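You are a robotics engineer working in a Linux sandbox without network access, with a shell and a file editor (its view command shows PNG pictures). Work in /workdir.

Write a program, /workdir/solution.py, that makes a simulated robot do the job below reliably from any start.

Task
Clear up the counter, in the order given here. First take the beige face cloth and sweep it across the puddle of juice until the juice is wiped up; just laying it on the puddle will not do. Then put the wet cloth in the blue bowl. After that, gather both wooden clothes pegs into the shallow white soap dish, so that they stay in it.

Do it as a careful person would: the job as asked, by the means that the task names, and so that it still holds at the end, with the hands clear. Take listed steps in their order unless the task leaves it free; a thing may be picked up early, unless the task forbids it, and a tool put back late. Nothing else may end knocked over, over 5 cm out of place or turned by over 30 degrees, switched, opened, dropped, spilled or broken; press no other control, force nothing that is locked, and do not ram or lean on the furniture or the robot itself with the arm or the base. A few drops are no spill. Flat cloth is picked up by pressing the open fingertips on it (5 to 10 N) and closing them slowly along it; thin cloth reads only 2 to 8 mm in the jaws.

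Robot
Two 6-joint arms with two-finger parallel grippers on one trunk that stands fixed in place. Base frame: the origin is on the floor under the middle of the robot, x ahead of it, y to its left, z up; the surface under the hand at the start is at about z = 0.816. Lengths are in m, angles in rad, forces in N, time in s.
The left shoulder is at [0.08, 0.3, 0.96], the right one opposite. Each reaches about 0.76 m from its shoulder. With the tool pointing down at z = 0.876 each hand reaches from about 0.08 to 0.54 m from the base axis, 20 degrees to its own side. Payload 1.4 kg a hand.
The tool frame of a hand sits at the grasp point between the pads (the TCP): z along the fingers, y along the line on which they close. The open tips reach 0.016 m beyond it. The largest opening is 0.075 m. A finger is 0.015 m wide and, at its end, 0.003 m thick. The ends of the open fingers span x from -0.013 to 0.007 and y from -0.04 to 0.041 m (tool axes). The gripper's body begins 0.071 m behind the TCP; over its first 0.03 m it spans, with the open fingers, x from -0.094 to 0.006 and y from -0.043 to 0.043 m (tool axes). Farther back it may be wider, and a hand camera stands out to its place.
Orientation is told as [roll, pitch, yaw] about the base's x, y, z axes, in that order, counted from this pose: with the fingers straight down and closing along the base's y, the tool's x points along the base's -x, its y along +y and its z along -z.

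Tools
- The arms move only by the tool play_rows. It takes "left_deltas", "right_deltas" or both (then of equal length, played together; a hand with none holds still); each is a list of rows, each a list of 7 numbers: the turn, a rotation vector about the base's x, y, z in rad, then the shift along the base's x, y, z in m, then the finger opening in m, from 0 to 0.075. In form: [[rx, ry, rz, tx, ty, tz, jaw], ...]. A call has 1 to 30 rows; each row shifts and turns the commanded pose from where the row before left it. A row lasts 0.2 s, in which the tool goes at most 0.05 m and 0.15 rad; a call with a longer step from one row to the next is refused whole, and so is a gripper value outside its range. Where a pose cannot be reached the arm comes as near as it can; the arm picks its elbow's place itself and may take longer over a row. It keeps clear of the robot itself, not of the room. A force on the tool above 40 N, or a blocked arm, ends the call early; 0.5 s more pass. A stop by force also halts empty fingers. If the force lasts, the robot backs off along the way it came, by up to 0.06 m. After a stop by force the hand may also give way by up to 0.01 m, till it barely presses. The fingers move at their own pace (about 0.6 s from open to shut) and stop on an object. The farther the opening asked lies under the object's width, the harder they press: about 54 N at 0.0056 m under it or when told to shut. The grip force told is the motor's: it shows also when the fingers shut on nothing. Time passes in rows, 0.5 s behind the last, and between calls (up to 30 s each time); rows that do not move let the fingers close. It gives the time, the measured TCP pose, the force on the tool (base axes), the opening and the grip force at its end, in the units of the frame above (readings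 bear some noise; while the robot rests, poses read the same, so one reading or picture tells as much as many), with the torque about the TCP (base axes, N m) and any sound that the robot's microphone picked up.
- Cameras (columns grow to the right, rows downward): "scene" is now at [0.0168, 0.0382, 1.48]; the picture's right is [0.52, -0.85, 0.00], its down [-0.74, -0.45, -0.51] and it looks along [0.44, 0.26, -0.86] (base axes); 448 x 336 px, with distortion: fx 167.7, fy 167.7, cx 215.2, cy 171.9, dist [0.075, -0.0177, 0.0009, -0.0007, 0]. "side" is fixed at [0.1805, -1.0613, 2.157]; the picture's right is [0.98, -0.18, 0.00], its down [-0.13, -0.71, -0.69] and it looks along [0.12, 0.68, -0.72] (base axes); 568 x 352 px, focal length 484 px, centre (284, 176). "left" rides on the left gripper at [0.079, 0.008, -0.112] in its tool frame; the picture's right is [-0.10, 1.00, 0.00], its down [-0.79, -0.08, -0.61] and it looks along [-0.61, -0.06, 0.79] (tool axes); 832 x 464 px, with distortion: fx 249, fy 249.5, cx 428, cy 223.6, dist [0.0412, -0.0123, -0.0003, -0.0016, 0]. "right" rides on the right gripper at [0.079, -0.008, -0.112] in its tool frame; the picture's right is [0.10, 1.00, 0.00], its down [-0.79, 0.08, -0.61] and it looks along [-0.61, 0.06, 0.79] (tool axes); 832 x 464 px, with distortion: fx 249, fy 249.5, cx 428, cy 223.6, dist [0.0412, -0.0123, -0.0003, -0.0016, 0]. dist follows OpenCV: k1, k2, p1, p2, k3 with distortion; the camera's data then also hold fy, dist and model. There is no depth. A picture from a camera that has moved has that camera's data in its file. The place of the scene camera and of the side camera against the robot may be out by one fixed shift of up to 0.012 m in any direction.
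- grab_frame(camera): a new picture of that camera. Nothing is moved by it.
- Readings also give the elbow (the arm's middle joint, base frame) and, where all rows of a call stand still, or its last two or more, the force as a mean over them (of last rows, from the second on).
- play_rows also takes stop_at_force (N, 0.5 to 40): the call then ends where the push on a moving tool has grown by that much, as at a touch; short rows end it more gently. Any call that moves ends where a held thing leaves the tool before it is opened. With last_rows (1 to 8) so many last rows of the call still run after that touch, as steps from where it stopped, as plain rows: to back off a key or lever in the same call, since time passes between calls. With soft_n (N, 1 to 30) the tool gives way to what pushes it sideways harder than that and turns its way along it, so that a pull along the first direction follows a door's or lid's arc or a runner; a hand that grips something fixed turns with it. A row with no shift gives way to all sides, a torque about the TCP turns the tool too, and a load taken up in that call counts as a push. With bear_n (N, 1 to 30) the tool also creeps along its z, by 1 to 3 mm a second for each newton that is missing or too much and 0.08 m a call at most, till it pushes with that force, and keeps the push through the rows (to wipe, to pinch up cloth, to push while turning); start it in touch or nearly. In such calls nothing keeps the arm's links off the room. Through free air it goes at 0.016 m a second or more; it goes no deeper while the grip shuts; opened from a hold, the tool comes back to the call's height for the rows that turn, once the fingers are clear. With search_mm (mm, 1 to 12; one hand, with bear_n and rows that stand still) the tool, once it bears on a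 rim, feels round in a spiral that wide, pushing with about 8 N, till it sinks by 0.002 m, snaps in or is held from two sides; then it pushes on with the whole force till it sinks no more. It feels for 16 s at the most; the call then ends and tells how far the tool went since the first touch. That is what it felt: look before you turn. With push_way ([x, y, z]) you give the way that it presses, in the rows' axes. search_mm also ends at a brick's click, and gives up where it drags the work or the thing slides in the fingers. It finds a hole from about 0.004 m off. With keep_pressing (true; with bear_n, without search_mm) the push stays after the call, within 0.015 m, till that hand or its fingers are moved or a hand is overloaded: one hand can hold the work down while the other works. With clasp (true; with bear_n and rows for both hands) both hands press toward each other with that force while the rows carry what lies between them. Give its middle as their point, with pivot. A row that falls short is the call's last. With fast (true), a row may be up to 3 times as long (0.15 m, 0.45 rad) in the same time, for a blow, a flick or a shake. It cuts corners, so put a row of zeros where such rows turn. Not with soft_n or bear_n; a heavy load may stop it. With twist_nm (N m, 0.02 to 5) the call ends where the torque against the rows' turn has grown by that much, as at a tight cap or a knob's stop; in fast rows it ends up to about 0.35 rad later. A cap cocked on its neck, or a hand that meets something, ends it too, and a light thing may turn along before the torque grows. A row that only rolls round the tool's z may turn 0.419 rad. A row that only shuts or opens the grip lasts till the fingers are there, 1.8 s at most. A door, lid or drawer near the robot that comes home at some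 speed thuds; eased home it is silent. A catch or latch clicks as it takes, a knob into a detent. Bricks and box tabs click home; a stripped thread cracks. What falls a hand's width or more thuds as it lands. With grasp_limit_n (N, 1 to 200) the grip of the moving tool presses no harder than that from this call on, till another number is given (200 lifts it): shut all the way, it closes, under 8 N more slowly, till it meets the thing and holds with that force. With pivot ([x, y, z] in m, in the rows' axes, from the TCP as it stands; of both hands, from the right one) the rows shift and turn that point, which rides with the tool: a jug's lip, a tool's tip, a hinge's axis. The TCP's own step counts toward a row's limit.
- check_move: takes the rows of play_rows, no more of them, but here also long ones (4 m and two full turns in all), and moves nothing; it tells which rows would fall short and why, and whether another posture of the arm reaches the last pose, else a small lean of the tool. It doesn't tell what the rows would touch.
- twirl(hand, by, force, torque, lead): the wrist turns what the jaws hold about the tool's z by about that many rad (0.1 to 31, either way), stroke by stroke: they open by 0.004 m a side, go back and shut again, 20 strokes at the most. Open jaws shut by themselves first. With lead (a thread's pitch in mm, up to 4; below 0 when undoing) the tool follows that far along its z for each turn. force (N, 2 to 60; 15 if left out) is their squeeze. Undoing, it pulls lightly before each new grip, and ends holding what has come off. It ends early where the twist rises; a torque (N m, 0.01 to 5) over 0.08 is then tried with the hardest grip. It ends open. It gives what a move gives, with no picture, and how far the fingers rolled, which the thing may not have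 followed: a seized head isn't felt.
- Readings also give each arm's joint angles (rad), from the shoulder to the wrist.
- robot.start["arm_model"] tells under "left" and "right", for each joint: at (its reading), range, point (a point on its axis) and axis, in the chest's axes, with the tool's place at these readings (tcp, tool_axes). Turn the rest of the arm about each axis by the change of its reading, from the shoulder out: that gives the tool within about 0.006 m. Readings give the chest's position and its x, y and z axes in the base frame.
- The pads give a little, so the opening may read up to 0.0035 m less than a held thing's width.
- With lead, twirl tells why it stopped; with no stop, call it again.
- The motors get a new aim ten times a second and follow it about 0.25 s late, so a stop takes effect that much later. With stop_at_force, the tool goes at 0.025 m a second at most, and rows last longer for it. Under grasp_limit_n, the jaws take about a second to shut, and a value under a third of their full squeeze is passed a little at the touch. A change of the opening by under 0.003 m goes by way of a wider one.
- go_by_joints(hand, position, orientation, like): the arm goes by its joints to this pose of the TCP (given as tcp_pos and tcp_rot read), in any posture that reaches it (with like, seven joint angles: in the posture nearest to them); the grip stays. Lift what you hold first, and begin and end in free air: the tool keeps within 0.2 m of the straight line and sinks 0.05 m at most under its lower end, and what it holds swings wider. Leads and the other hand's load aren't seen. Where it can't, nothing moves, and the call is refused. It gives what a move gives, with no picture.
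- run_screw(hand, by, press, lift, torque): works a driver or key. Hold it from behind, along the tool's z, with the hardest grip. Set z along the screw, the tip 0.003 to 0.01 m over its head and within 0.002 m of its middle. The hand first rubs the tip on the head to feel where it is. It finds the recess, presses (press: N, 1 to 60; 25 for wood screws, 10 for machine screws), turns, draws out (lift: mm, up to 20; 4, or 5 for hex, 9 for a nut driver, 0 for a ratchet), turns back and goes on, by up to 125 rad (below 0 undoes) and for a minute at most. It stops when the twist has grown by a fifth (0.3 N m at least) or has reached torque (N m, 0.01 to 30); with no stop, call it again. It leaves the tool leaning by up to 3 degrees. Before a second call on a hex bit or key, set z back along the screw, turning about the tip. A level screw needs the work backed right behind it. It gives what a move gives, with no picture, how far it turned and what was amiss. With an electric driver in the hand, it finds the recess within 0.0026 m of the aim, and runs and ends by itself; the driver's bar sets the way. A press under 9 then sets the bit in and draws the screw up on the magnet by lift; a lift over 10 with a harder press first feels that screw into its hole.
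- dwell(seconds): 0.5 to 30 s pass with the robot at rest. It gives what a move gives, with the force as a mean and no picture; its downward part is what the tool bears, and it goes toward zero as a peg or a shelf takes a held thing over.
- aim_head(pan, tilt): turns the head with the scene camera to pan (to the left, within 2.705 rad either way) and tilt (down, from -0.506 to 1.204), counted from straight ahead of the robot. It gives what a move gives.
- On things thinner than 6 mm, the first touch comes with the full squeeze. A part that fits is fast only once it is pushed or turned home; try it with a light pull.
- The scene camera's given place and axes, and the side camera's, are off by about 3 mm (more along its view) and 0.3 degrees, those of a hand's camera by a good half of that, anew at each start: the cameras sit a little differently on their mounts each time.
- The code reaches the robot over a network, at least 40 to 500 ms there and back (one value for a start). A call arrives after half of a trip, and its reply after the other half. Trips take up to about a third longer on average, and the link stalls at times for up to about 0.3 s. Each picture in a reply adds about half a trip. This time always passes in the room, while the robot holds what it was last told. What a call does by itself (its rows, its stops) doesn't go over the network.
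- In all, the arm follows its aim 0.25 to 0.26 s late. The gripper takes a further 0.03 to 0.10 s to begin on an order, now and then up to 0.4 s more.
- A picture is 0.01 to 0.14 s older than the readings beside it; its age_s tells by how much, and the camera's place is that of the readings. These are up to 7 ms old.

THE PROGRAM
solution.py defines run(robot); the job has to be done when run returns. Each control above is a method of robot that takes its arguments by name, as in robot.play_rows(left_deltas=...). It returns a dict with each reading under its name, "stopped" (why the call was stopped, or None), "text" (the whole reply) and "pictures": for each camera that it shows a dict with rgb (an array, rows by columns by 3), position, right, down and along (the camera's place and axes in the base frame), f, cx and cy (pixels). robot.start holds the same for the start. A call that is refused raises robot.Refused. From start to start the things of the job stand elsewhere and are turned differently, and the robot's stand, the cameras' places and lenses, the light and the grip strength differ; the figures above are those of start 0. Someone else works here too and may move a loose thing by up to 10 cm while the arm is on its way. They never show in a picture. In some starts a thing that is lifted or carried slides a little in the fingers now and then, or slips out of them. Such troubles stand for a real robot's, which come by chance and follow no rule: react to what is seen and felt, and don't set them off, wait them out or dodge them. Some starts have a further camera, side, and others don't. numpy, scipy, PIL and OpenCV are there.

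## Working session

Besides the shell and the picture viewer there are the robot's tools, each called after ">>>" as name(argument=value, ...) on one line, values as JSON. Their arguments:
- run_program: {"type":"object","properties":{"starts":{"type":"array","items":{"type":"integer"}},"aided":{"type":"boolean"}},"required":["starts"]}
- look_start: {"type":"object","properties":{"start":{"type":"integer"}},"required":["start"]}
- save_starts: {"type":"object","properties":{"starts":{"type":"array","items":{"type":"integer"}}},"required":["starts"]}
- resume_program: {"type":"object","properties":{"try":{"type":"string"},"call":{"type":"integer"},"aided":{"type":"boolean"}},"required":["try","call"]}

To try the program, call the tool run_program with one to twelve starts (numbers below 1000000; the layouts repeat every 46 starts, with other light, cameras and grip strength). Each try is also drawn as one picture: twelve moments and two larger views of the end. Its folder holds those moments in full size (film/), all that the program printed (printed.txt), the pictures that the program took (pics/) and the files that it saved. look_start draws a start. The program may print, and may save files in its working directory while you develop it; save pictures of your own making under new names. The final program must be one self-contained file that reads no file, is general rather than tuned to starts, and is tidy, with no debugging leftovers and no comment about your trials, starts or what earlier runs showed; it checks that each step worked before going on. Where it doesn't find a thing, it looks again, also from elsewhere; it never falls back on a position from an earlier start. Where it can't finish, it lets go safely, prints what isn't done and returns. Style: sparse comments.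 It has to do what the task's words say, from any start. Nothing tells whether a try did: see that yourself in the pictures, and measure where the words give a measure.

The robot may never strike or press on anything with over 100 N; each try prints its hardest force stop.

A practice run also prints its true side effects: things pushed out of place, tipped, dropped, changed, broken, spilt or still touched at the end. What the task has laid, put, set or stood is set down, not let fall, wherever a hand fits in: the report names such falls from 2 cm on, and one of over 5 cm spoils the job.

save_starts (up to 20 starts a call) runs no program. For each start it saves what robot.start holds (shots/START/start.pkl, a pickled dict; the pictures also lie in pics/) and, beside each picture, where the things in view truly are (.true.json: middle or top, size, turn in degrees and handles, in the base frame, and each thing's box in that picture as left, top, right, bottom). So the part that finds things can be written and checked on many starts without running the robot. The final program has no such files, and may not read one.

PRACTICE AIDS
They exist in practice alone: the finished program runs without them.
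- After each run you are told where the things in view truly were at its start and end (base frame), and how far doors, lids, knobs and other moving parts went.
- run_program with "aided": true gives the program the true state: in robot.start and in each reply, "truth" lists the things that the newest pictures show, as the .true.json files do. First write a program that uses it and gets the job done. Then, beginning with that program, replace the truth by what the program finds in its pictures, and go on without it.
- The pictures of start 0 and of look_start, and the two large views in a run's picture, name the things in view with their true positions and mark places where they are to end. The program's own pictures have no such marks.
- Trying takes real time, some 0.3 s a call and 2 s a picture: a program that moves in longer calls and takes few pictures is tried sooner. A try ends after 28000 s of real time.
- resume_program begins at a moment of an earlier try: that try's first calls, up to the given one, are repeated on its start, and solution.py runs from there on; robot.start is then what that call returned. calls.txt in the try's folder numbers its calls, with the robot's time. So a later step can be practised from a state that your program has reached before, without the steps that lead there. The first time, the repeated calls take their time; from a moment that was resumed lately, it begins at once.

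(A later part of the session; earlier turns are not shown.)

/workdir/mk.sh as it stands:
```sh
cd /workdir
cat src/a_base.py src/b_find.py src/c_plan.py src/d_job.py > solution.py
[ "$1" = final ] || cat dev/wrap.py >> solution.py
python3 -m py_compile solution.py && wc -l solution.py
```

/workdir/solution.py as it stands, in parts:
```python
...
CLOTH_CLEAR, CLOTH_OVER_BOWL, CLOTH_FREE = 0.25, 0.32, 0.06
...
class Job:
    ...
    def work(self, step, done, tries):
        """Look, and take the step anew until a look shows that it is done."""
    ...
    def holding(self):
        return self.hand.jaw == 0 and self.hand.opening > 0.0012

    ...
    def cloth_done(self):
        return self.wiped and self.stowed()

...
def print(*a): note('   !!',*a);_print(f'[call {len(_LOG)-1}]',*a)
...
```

>>> run_program(starts=[1104,1058,1050,1053,1062,1071], aided=true)

```text
start 1104: the program ran to its end; ended at 146 s after 51 calls; force stops 0; side effects: none; picture: runs/041_start1104/film.png
truly, at the start (base frame, m): face cloth middle [0.715, 0.378, 0.82]; small plastic bowl middle [0.515, 0.008, 0.852], turned 176.0 degrees; clothes peg middle [0.385, 0.293, 0.821], turned -11.0 degrees; soap dish middle [0.381, 0.492, 0.828], turned -101.0 degrees; clothes peg middle [0.361, 0.126, 0.821], turned 22.0 degrees; top towel drawer middle [0.543, 0.294, 0.657], slid to 0.0 (shut 0.0, open 0.4); nail brush middle [0.68, 0.18, 0.833], turned -5.0 degrees; sponge middle [0.68, 0.07, 0.832]
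truly, at the end (base frame, m): face cloth middle [0.517, 0.005, 0.847]; small plastic bowl middle [0.515, 0.008, 0.852], turned 176.0 degrees; clothes peg middle [0.381, 0.278, 0.821], turned -51.0 degrees; soap dish middle [0.381, 0.492, 0.828], turned -101.0 degrees; clothes peg middle [0.361, 0.126, 0.821], turned 22.0 degrees; nail brush middle [0.68, 0.18, 0.833], turned -5.0 degrees; sponge middle [0.68, 0.07, 0.832]
truly, parts that move: top towel drawer slides from 0 (shut) to 400 (open) mm: 0 at the start, 0 to 0 on the way, 0 at the end; shower gel bottle flip lid turns from 0 (shut) to 150 (open) degrees: -0 at the start, -0 to -0 on the way, -0 at the end; conditioner bottle flip lid turns from 0 (shut) to 150 (open) degrees: -0 at the start, -0 to -0 on the way, -0 at the end; second towel drawer slides from 0 (shut) to 400 (open) mm: 0 at the start, 0 to 0 on the way, 0 at the end; cream cleaner flip lid turns from 0 (shut) to 150 (open) degrees: -0 at the start, -0 to -0 on the way, -0 at the end; spray bottle trigger turns from 0 (shut) to 20 (open) degrees: -0 at the start, -0 to -0 on the way, -0 at the end
[call 42] staged narrow release 0.004 holding True 0.0038
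[call 47] released; holding False
[call 51] done True 1.0

start 1058: the program ran to its end; ended at 125 s after 48 calls; force stops 0; side effects: none; picture: runs/041_start1058/film.png
truly, at the start (base frame, m): face cloth middle [0.715, 0.378, 0.82]; small plastic bowl middle [0.515, 0.008, 0.852], turned 176.0 degrees; clothes peg middle [0.385, 0.293, 0.821], turned -11.0 degrees; soap dish middle [0.381, 0.492, 0.828], turned -101.0 degrees; clothes peg middle [0.361, 0.126, 0.821], turned 22.0 degrees; top towel drawer middle [0.543, 0.294, 0.657], slid to 0.0 (shut 0.0, open 0.4); nail brush middle [0.68, 0.18, 0.833], turned -5.0 degrees; sponge middle [0.68, 0.07, 0.832]
truly, at the end (base frame, m): face cloth middle [0.517, 0.013, 0.848]; small plastic bowl middle [0.515, 0.008, 0.852], turned 176.0 degrees; clothes peg middle [0.386, 0.285, 0.821], turned -32.0 degrees; soap dish middle [0.381, 0.492, 0.828], turned -101.0 degrees; clothes peg middle [0.361, 0.126, 0.821], turned 22.0 degrees; nail brush middle [0.68, 0.18, 0.833], turned -5.0 degrees; sponge middle [0.68, 0.07, 0.832]
truly, parts that move: top towel drawer slides from 0 (shut) to 400 (open) mm: 0 at the start, 0 to 0 on the way, 0 at the end; shower gel bottle flip lid turns from 0 (shut) to 150 (open) degrees: -0 at the start, -0 to -0 on the way, -0 at the end; second towel drawer slides from 0 (shut) to 400 (open) mm: 0 at the start, 0 to 0 on the way, 0 at the end; conditioner bottle flip lid turns from 0 (shut) to 150 (open) degrees: -0 at the start, -0 to -0 on the way, -0 at the end; cream cleaner flip lid turns from 0 (shut) to 150 (open) degrees: -0 at the start, -0 to -0 on the way, -0 at the end; spray bottle trigger turns from 0 (shut) to 20 (open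) degrees: -0 at the start, -0 to -0 on the way, -0 at the end
[call 39] staged narrow release 0.004 holding True 0.0043
[call 44] released; holding False
[call 48] done True 1.0

start 1050: the program ran to its end; ended at 157 s after 54 calls; force stops 0; side effects: none; picture: runs/041_start1050/film.png
truly, at the start (base frame, m): face cloth middle [0.715, 0.278, 0.82]; small plastic bowl middle [0.488, -0.117, 0.852], turned -94.0 degrees; clothes peg middle [0.394, 0.277, 0.821], turned 134.0 degrees; soap dish middle [0.473, 0.416, 0.828], turned 88.0 degrees; clothes peg middle [0.412, 0.07, 0.821], turned 44.0 degrees; top towel drawer middle [0.543, 0.194, 0.657], slid to 0.0 (shut 0.0, open 0.4); nail brush middle [0.68, 0.08, 0.833], turned -5.0 degrees; sponge middle [0.68, -0.03, 0.832]; left cupboard door middle [0.359, -0.291, 0.443], turned to 0.0 degrees (shut 0.0, open 95.0)
truly, at the end (base frame, m): face cloth middle [0.486, -0.12, 0.848]; small plastic bowl middle [0.488, -0.117, 0.852], turned -94.0 degrees; clothes peg middle [0.394, 0.277, 0.821], turned 134.0 degrees; soap dish middle [0.473, 0.416, 0.828], turned 88.0 degrees; clothes peg middle [0.412, 0.07, 0.821], turned 44.0 degrees; sponge middle [0.68, -0.03, 0.832]; nail brush middle [0.68, 0.08, 0.833], turned -5.0 degrees; left cupboard door middle [0.359, -0.291, 0.443], turned to 0.0 degrees (shut 0.0, open 95.0)
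truly, parts that move: top towel drawer slides from 0 (shut) to 400 (open) mm: 0 at the start, 0 to 0 on the way, 0 at the end; left cupboard door turns from 0 (shut) to 95 (open) degrees: 0 at the start, 0 to 0 on the way, 0 at the end; shower gel bottle flip lid turns from 0 (shut) to 150 (open) degrees: -0 at the start, -0 to -0 on the way, -0 at the end; conditioner bottle flip lid turns from 0 (shut) to 150 (open) degrees: -0 at the start, -0 to -0 on the way, -0 at the end; cream cleaner flip lid turns from 0 (shut) to 150 (open) degrees: -0 at the start, -0 to -0 on the way, -0 at the end; second towel drawer slides from 0 (shut) to 400 (open) mm: 0 at the start, 0 to 0 on the way, 0 at the end
[call 45] staged narrow release 0.004 holding True 0.0062
[call 50] released; holding False
[call 54] done True 1.0

start 1053: the program ran to its end; ended at 127 s after 48 calls; force stops 0; side effects: none; picture: runs/041_start1053/film.png
truly, at the start (base frame, m): face cloth middle [0.765, 0.328, 0.82]; small plastic bowl middle [0.502, 0.013, 0.852], turned 99.0 degrees; clothes peg middle [0.557, 0.327, 0.821], turned 157.0 degrees; soap dish middle [0.425, 0.37, 0.828], turned 84.0 degrees; clothes peg middle [0.421, 0.201, 0.821], turned -161.0 degrees; top towel drawer middle [0.593, 0.244, 0.657], slid to 0.0 (shut 0.0, open 0.4); nail brush middle [0.73, 0.13, 0.833], turned -5.0 degrees; sponge middle [0.73, 0.02, 0.832]; left cupboard door middle [0.409, -0.241, 0.443], turned to 0.0 degrees (shut 0.0, open 95.0)
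truly, at the end (base frame, m): face cloth middle [0.499, -0.002, 0.85]; small plastic bowl middle [0.502, 0.013, 0.852], turned 99.0 degrees; clothes peg middle [0.557, 0.327, 0.821], turned 157.0 degrees; soap dish middle [0.425, 0.37, 0.828], turned 84.0 degrees; clothes peg middle [0.421, 0.201, 0.821], turned -161.0 degrees; nail brush middle [0.73, 0.13, 0.833], turned -5.0 degrees; left cupboard door middle [0.409, -0.241, 0.443], turned to 0.0 degrees (shut 0.0, open 95.0)
truly, parts that move: top towel drawer slides from 0 (shut) to 400 (open) mm: 0 at the start, 0 to 0 on the way, 0 at the end; left cupboard door turns from 0 (shut) to 95 (open) degrees: 0 at the start, 0 to 0 on the way, 0 at the end; shower gel bottle flip lid turns from 0 (shut) to 150 (open) degrees: -0 at the start, -0 to -0 on the way, -0 at the end; conditioner bottle flip lid turns from 0 (shut) to 150 (open) degrees: -0 at the start, -0 to -0 on the way, -0 at the end; cream cleaner flip lid turns from 0 (shut) to 150 (open) degrees: -0 at the start, -0 to -0 on the way, -0 at the end; second towel drawer slides from 0 (shut) to 400 (open) mm: 0 at the start, 0 to 0 on the way, 0 at the end; spray bottle trigger turns from 0 (shut) to 20 (open) degrees: -0 at the start, -0 to -0 on the way, -0 at the end
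[call 39] staged narrow release 0.004 holding True 0.0038
[call 44] released; holding False
[call 48] done True 1.0

start 1062: the program ran to its end; ended at 120 s after 42 calls; force stops 0; side effects: none; picture: runs/041_start1062/film.png
truly, at the start (base frame, m): face cloth middle [0.715, 0.278, 0.82]; small plastic bowl middle [0.519, 0.01, 0.852], turned 179.0 degrees; clothes peg middle [0.42, 0.303, 0.821], turned 99.0 degrees; soap dish middle [0.524, 0.421, 0.828], turned 178.0 degrees; clothes peg middle [0.39, -0.021, 0.821], turned -55.0 degrees; top towel drawer middle [0.543, 0.194, 0.657], slid to 0.0 (shut 0.0, open 0.4); nail brush middle [0.68, 0.08, 0.833], turned -5.0 degrees; sponge middle [0.68, -0.03, 0.832]; left cupboard door middle [0.359, -0.291, 0.443], turned to 0.0 degrees (shut 0.0, open 95.0)
truly, at the end (base frame, m): face cloth middle [0.518, 0.004, 0.847]; small plastic bowl middle [0.519, 0.01, 0.852], turned 179.0 degrees; clothes peg middle [0.42, 0.303, 0.821], turned 99.0 degrees; soap dish middle [0.524, 0.421, 0.828], turned 178.0 degrees; clothes peg middle [0.39, -0.021, 0.821], turned -55.0 degrees; sponge middle [0.68, -0.03, 0.832]; nail brush middle [0.68, 0.08, 0.833], turned -5.0 degrees; left cupboard door middle [0.359, -0.291, 0.443], turned to 0.0 degrees (shut 0.0, open 95.0); top towel drawer middle [0.543, 0.194, 0.657], slid to 0.0 (shut 0.0, open 0.4)
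truly, parts that move: top towel drawer slides from 0 (shut) to 400 (open) mm: 0 at the start, 0 to 0 on the way, 0 at the end; left cupboard door turns from 0 (shut) to 95 (open) degrees: 0 at the start, 0 to 0 on the way, 0 at the end; shower gel bottle flip lid turns from 0 (shut) to 150 (open) degrees: -0 at the start, -0 to -0 on the way, -0 at the end; conditioner bottle flip lid turns from 0 (shut) to 150 (open) degrees: -0 at the start, -0 to -0 on the way, -0 at the end; cream cleaner flip lid turns from 0 (shut) to 150 (open) degrees: -0 at the start, -0 to -0 on the way, -0 at the end; second towel drawer slides from 0 (shut) to 400 (open) mm: 0 at the start, 0 to 0 on the way, 0 at the end
[call 33] staged narrow release 0.004 holding True 0.0042
[call 38] released; holding False
[call 42] done True 1.0

start 1071: the program ran to its end; ended at 108 s after 42 calls; force stops 0; side effects: none; picture: runs/041_start1071/film.png
truly, at the start (base frame, m): face cloth middle [0.765, 0.328, 0.82]; small plastic bowl middle [0.541, -0.021, 0.852], turned 18.0 degrees; clothes peg middle [0.425, 0.325, 0.821], turned -139.0 degrees; soap dish middle [0.426, 0.435, 0.828], turned 88.0 degrees; clothes peg middle [0.411, 0.208, 0.821], turned -54.0 degrees; top towel drawer middle [0.593, 0.244, 0.657], slid to 0.0 (shut 0.0, open 0.4); nail brush middle [0.73, 0.13, 0.833], turned -5.0 degrees; sponge middle [0.73, 0.02, 0.832]; left cupboard door middle [0.409, -0.241, 0.443], turned to 0.0 degrees (shut 0.0, open 95.0)
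truly, at the end (base frame, m): face cloth middle [0.541, -0.035, 0.85]; small plastic bowl middle [0.541, -0.021, 0.852], turned 18.0 degrees; clothes peg middle [0.425, 0.325, 0.821], turned -139.0 degrees; soap dish middle [0.426, 0.435, 0.828], turned 88.0 degrees; clothes peg middle [0.411, 0.208, 0.821], turned -54.0 degrees; nail brush middle [0.73, 0.13, 0.833], turned -5.0 degrees; left cupboard door middle [0.409, -0.241, 0.443], turned to 0.0 degrees (shut 0.0, open 95.0)
truly, parts that move: top towel drawer slides from 0 (shut) to 400 (open) mm: 0 at the start, 0 to 0 on the way, 0 at the end; left cupboard door turns from 0 (shut) to 95 (open) degrees: 0 at the start, 0 to 0 on the way, 0 at the end; shower gel bottle flip lid turns from 0 (shut) to 150 (open) degrees: -0 at the start, -0 to -0 on the way, -0 at the end; conditioner bottle flip lid turns from 0 (shut) to 150 (open) degrees: -0 at the start, -0 to -0 on the way, -0 at the end; cream cleaner flip lid turns from 0 (shut) to 150 (open) degrees: -0 at the start, -0 to -0 on the way, -0 at the end; second towel drawer slides from 0 (shut) to 400 (open) mm: 0 at the start, 0 to 0 on the way, 0 at the end
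[call 33] staged narrow release 0.004 holding True 0.0036
[call 38] released; holding False
[call 42] done True 1.0
```

```bash
cd /workdir; python3 - <<'E'
import cv2, numpy as np, glob
ims=[]
for d in sorted(glob.glob('runs/041_*')):
    fs=sorted(glob.glob(d+'/pics/*_left.png'))
    for f in (fs[-4],fs[-3]):
        im=cv2.imread(f)[0:300,230:630].copy()
        cv2.putText(im,d[-4:]+' '+f[-12:-9],(5,25),0,0.7,(0,255,255),2)
        ims.append(im)
rows=[np.hstack(ims[i:i+4]) for i in range(0,12,4)]
cv2.imwrite('dev/a.png',np.vstack(rows))
E
cat > dev/cling.py <<'E'

_rel=Job.release_cloth
def _staged(s):
    hand=s.hand;orig=hand.set_jaw;count=[0];first=hand.opening
    limit=1+int(s.robot.start['left_wrist_force'][0]>0)
    def set_jaw(*o):
        if o==(CLOTH_FREE,CLOTH_FREE) and count[0]<limit:
            count[0]+=1;print('staged narrow release');return orig(first+0.002,first+0.002)
        return orig(*o)
    hand.set_jaw=set_jaw
    try: _rel(s)
    finally: hand.set_jaw=orig
    print('released; holding',s.holding())
Job.release_cloth=lambda s:(_staged if s.stowings==1 else _rel)(s)
def _run(robot):
    job=Job(robot);job.work(job.use_cloth,job.cloth_done,3);print('done',job.cloth_done(),job.in_bowl)
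E
sh mk.sh; cat dev/cling.py >> solution.py
```

```text
1306 solution.py
```

View /workdir/dev/a.png

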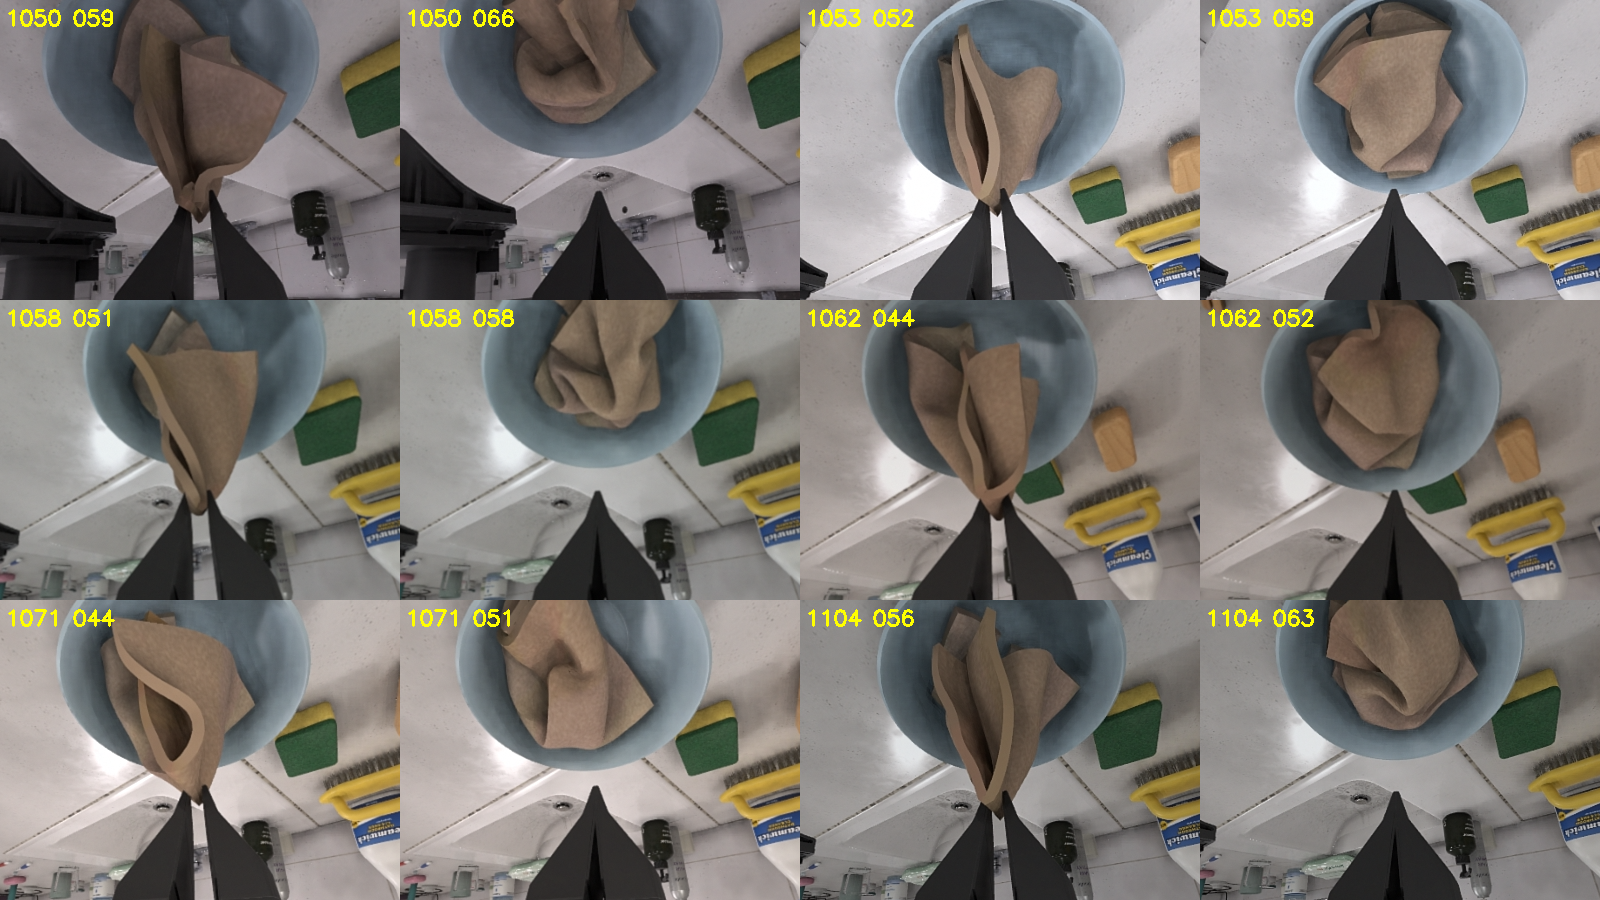

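>>> run_program(starts=[1104,1050,1071,1066], aided=true)

```text
start 1104: the program ran to its end; ended at 141 s after 48 calls; force stops 0; side effects: none; picture: runs/042_start1104/film.png
truly, at the start (base frame, m): face cloth middle [0.715, 0.378, 0.82]; small plastic bowl middle [0.515, 0.008, 0.852], turned 176.0 degrees; clothes peg middle [0.385, 0.293, 0.821], turned -11.0 degrees; soap dish middle [0.381, 0.492, 0.828], turned -101.0 degrees; clothes peg middle [0.361, 0.126, 0.821], turned 22.0 degrees; top towel drawer middle [0.543, 0.294, 0.657], slid to 0.0 (shut 0.0, open 0.4); nail brush middle [0.68, 0.18, 0.833], turned -5.0 degrees; sponge middle [0.68, 0.07, 0.832]
truly, at the end (base frame, m): face cloth middle [0.515, 0.0, 0.85]; small plastic bowl middle [0.515, 0.008, 0.852], turned 176.0 degrees; clothes peg middle [0.385, 0.303, 0.821], turned 17.0 degrees; soap dish middle [0.381, 0.492, 0.828], turned -101.0 degrees; clothes peg middle [0.361, 0.126, 0.821], turned 22.0 degrees; nail brush middle [0.68, 0.18, 0.833], turned -5.0 degrees; sponge middle [0.68, 0.07, 0.832]
truly, parts that move: top towel drawer slides from 0 (shut) to 400 (open) mm: 0 at the start, 0 to 0 on the way, 0 at the end; shower gel bottle flip lid turns from 0 (shut) to 150 (open) degrees: -0 at the start, -0 to -0 on the way, -0 at the end; conditioner bottle flip lid turns from 0 (shut) to 150 (open) degrees: -0 at the start, -0 to -0 on the way, -0 at the end; cream cleaner flip lid turns from 0 (shut) to 150 (open) degrees: -0 at the start, -0 to -0 on the way, -0 at the end; second towel drawer slides from 0 (shut) to 400 (open) mm: 0 at the start, 0 to 0 on the way, 0 at the end; spray bottle trigger turns from 0 (shut) to 20 (open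) degrees: -0 at the start, -0 to -0 on the way, -0 at the end
[call 36] staged narrow release
[call 44] released; holding False
[call 48] done True 1.0

start 1050: the program ran to its end; ended at 119 s after 41 calls; force stops 0; side effects: none; picture: runs/042_start1050/film.png
truly, at the start (base frame, m): face cloth middle [0.715, 0.278, 0.82]; small plastic bowl middle [0.488, -0.117, 0.852], turned -94.0 degrees; clothes peg middle [0.394, 0.277, 0.821], turned 134.0 degrees; soap dish middle [0.473, 0.416, 0.828], turned 88.0 degrees; clothes peg middle [0.412, 0.07, 0.821], turned 44.0 degrees; top towel drawer middle [0.543, 0.194, 0.657], slid to 0.0 (shut 0.0, open 0.4); nail brush middle [0.68, 0.08, 0.833], turned -5.0 degrees; sponge middle [0.68, -0.03, 0.832]; left cupboard door middle [0.359, -0.291, 0.443], turned to 0.0 degrees (shut 0.0, open 95.0)
truly, at the end (base frame, m): face cloth middle [0.494, -0.121, 0.848]; small plastic bowl middle [0.488, -0.117, 0.852], turned -94.0 degrees; clothes peg middle [0.394, 0.277, 0.821], turned 134.0 degrees; soap dish middle [0.473, 0.416, 0.828], turned 88.0 degrees; clothes peg middle [0.412, 0.07, 0.821], turned 44.0 degrees; sponge middle [0.68, -0.03, 0.832]; nail brush middle [0.68, 0.08, 0.833], turned -5.0 degrees; left cupboard door middle [0.359, -0.291, 0.443], turned to 0.0 degrees (shut 0.0, open 95.0); top towel drawer middle [0.543, 0.194, 0.657], slid to 0.0 (shut 0.0, open 0.4)
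truly, parts that move: top towel drawer slides from 0 (shut) to 400 (open) mm: 0 at the start, 0 to 0 on the way, 0 at the end; left cupboard door turns from 0 (shut) to 95 (open) degrees: 0 at the start, 0 to 0 on the way, 0 at the end; shower gel bottle flip lid turns from 0 (shut) to 150 (open) degrees: -0 at the start, -0 to -0 on the way, -0 at the end; conditioner bottle flip lid turns from 0 (shut) to 150 (open) degrees: -0 at the start, -0 to -0 on the way, -0 at the end; cream cleaner flip lid turns from 0 (shut) to 150 (open) degrees: -0 at the start, -0 to -0 on the way, -0 at the end; second towel drawer slides from 0 (shut) to 400 (open) mm: 0 at the start, 0 to 0 on the way, 0 at the end
[call 29] staged narrow release
[call 37] released; holding False
[call 41] done True 1.0

start 1071: the program ran to its end; ended at 118 s after 42 calls; force stops 0; side effects: none; picture: runs/042_start1071/film.png
truly, at the start (base frame, m): face cloth middle [0.765, 0.328, 0.82]; small plastic bowl middle [0.541, -0.021, 0.852], turned 18.0 degrees; clothes peg middle [0.425, 0.325, 0.821], turned -139.0 degrees; soap dish middle [0.426, 0.435, 0.828], turned 88.0 degrees; clothes peg middle [0.411, 0.208, 0.821], turned -54.0 degrees; top towel drawer middle [0.593, 0.244, 0.657], slid to 0.0 (shut 0.0, open 0.4); nail brush middle [0.73, 0.13, 0.833], turned -5.0 degrees; sponge middle [0.73, 0.02, 0.832]; left cupboard door middle [0.409, -0.241, 0.443], turned to 0.0 degrees (shut 0.0, open 95.0)
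truly, at the end (base frame, m): face cloth middle [0.542, -0.035, 0.849]; small plastic bowl middle [0.541, -0.021, 0.852], turned 18.0 degrees; clothes peg middle [0.425, 0.325, 0.821], turned -139.0 degrees; soap dish middle [0.426, 0.435, 0.828], turned 88.0 degrees; clothes peg middle [0.411, 0.208, 0.821], turned -54.0 degrees; nail brush middle [0.73, 0.13, 0.833], turned -5.0 degrees; left cupboard door middle [0.409, -0.241, 0.443], turned to 0.0 degrees (shut 0.0, open 95.0)
truly, parts that move: top towel drawer slides from 0 (shut) to 400 (open) mm: 0 at the start, 0 to 0 on the way, 0 at the end; left cupboard door turns from 0 (shut) to 95 (open) degrees: 0 at the start, 0 to 0 on the way, 0 at the end; shower gel bottle flip lid turns from 0 (shut) to 150 (open) degrees: -0 at the start, -0 to -0 on the way, -0 at the end; conditioner bottle flip lid turns from 0 (shut) to 150 (open) degrees: -0 at the start, -0 to -0 on the way, -0 at the end; cream cleaner flip lid turns from 0 (shut) to 150 (open) degrees: -0 at the start, -0 to -0 on the way, -0 at the end; second towel drawer slides from 0 (shut) to 400 (open) mm: 0 at the start, 0 to 0 on the way, 0 at the end
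[call 30] staged narrow release
[call 38] released; holding False
[call 42] done True 1.0

start 1066: the program ran to its end; ended at 153 s after 49 calls; force stops 0; side effects: none; picture: runs/042_start1066/film.png
truly, at the start (base frame, m): face cloth middle [0.765, 0.328, 0.82]; small plastic bowl middle [0.495, -0.056, 0.852], turned 1.0 degrees; clothes peg middle [0.425, 0.256, 0.821], turned 104.0 degrees; soap dish middle [0.459, 0.39, 0.828], turned -82.0 degrees; clothes peg middle [0.405, 0.092, 0.821], turned -152.0 degrees; top towel drawer middle [0.593, 0.244, 0.657], slid to 0.0 (shut 0.0, open 0.4); nail brush middle [0.73, 0.13, 0.833], turned -5.0 degrees; sponge middle [0.73, 0.02, 0.832]; left cupboard door middle [0.409, -0.241, 0.443], turned to 0.0 degrees (shut 0.0, open 95.0)
truly, at the end (base frame, m): face cloth middle [0.488, -0.068, 0.849]; small plastic bowl middle [0.495, -0.056, 0.852], turned 1.0 degrees; clothes peg middle [0.425, 0.256, 0.821], turned 104.0 degrees; soap dish middle [0.459, 0.39, 0.828], turned -82.0 degrees; clothes peg middle [0.405, 0.092, 0.821], turned -152.0 degrees; nail brush middle [0.73, 0.13, 0.833], turned -5.0 degrees; left cupboard door middle [0.409, -0.241, 0.443], turned to 0.0 degrees (shut 0.0, open 95.0)
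truly, parts that move: top towel drawer slides from 0 (shut) to 400 (open) mm: 0 at the start, 0 to 0 on the way, 0 at the end; left cupboard door turns from 0 (shut) to 95 (open) degrees: 0 at the start, 0 to 0 on the way, 0 at the end; shower gel bottle flip lid turns from 0 (shut) to 150 (open) degrees: -0 at the start, -0 to -0 on the way, -0 at the end; conditioner bottle flip lid turns from 0 (shut) to 150 (open) degrees: -0 at the start, -0 to -0 on the way, -0 at the end; cream cleaner flip lid turns from 0 (shut) to 150 (open) degrees: -0 at the start, -0 to -0 on the way, -0 at the end; second towel drawer slides from 0 (shut) to 400 (open) mm: 0 at the start, 0 to 0 on the way, 0 at the end; spray bottle trigger turns from 0 (shut) to 20 (open) degrees: -0 at the start, -0 to -0 on the way, -0 at the end
[call 37] staged narrow release
[call 45] released; holding False
[call 49] done True 1.0
```

```bash
cd /workdir; sh mk.sh final; awk 'length>120' solution.py; python3 -m pyflakes solution.py 2>&1 | head; md5sum solution.py; cp solution.py dev/final_candidate.py; grep -n '#' solution.py; grep -n "open(\|print(" solution.py
```

```text
1267 solution.py
python3.13: No module named pyflakes
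4071c2513f11a4312fc02ccdb2fd3da4  solution.py
641:# hold is the tool's rotation at no yaw, slide the pads' distance from the peg's middle
643:# the fingertips come down at entry, to that height, and go on by way of start to end
915:# where the load can be set down, the opening that frees it, and the height at which to carry it there
950:        with suppress(Setback):  # a fold that is still forming may be reported as lost
939:                print(f"Setback: {trouble}")
1267:            print(f"Not done: {failing}")
```

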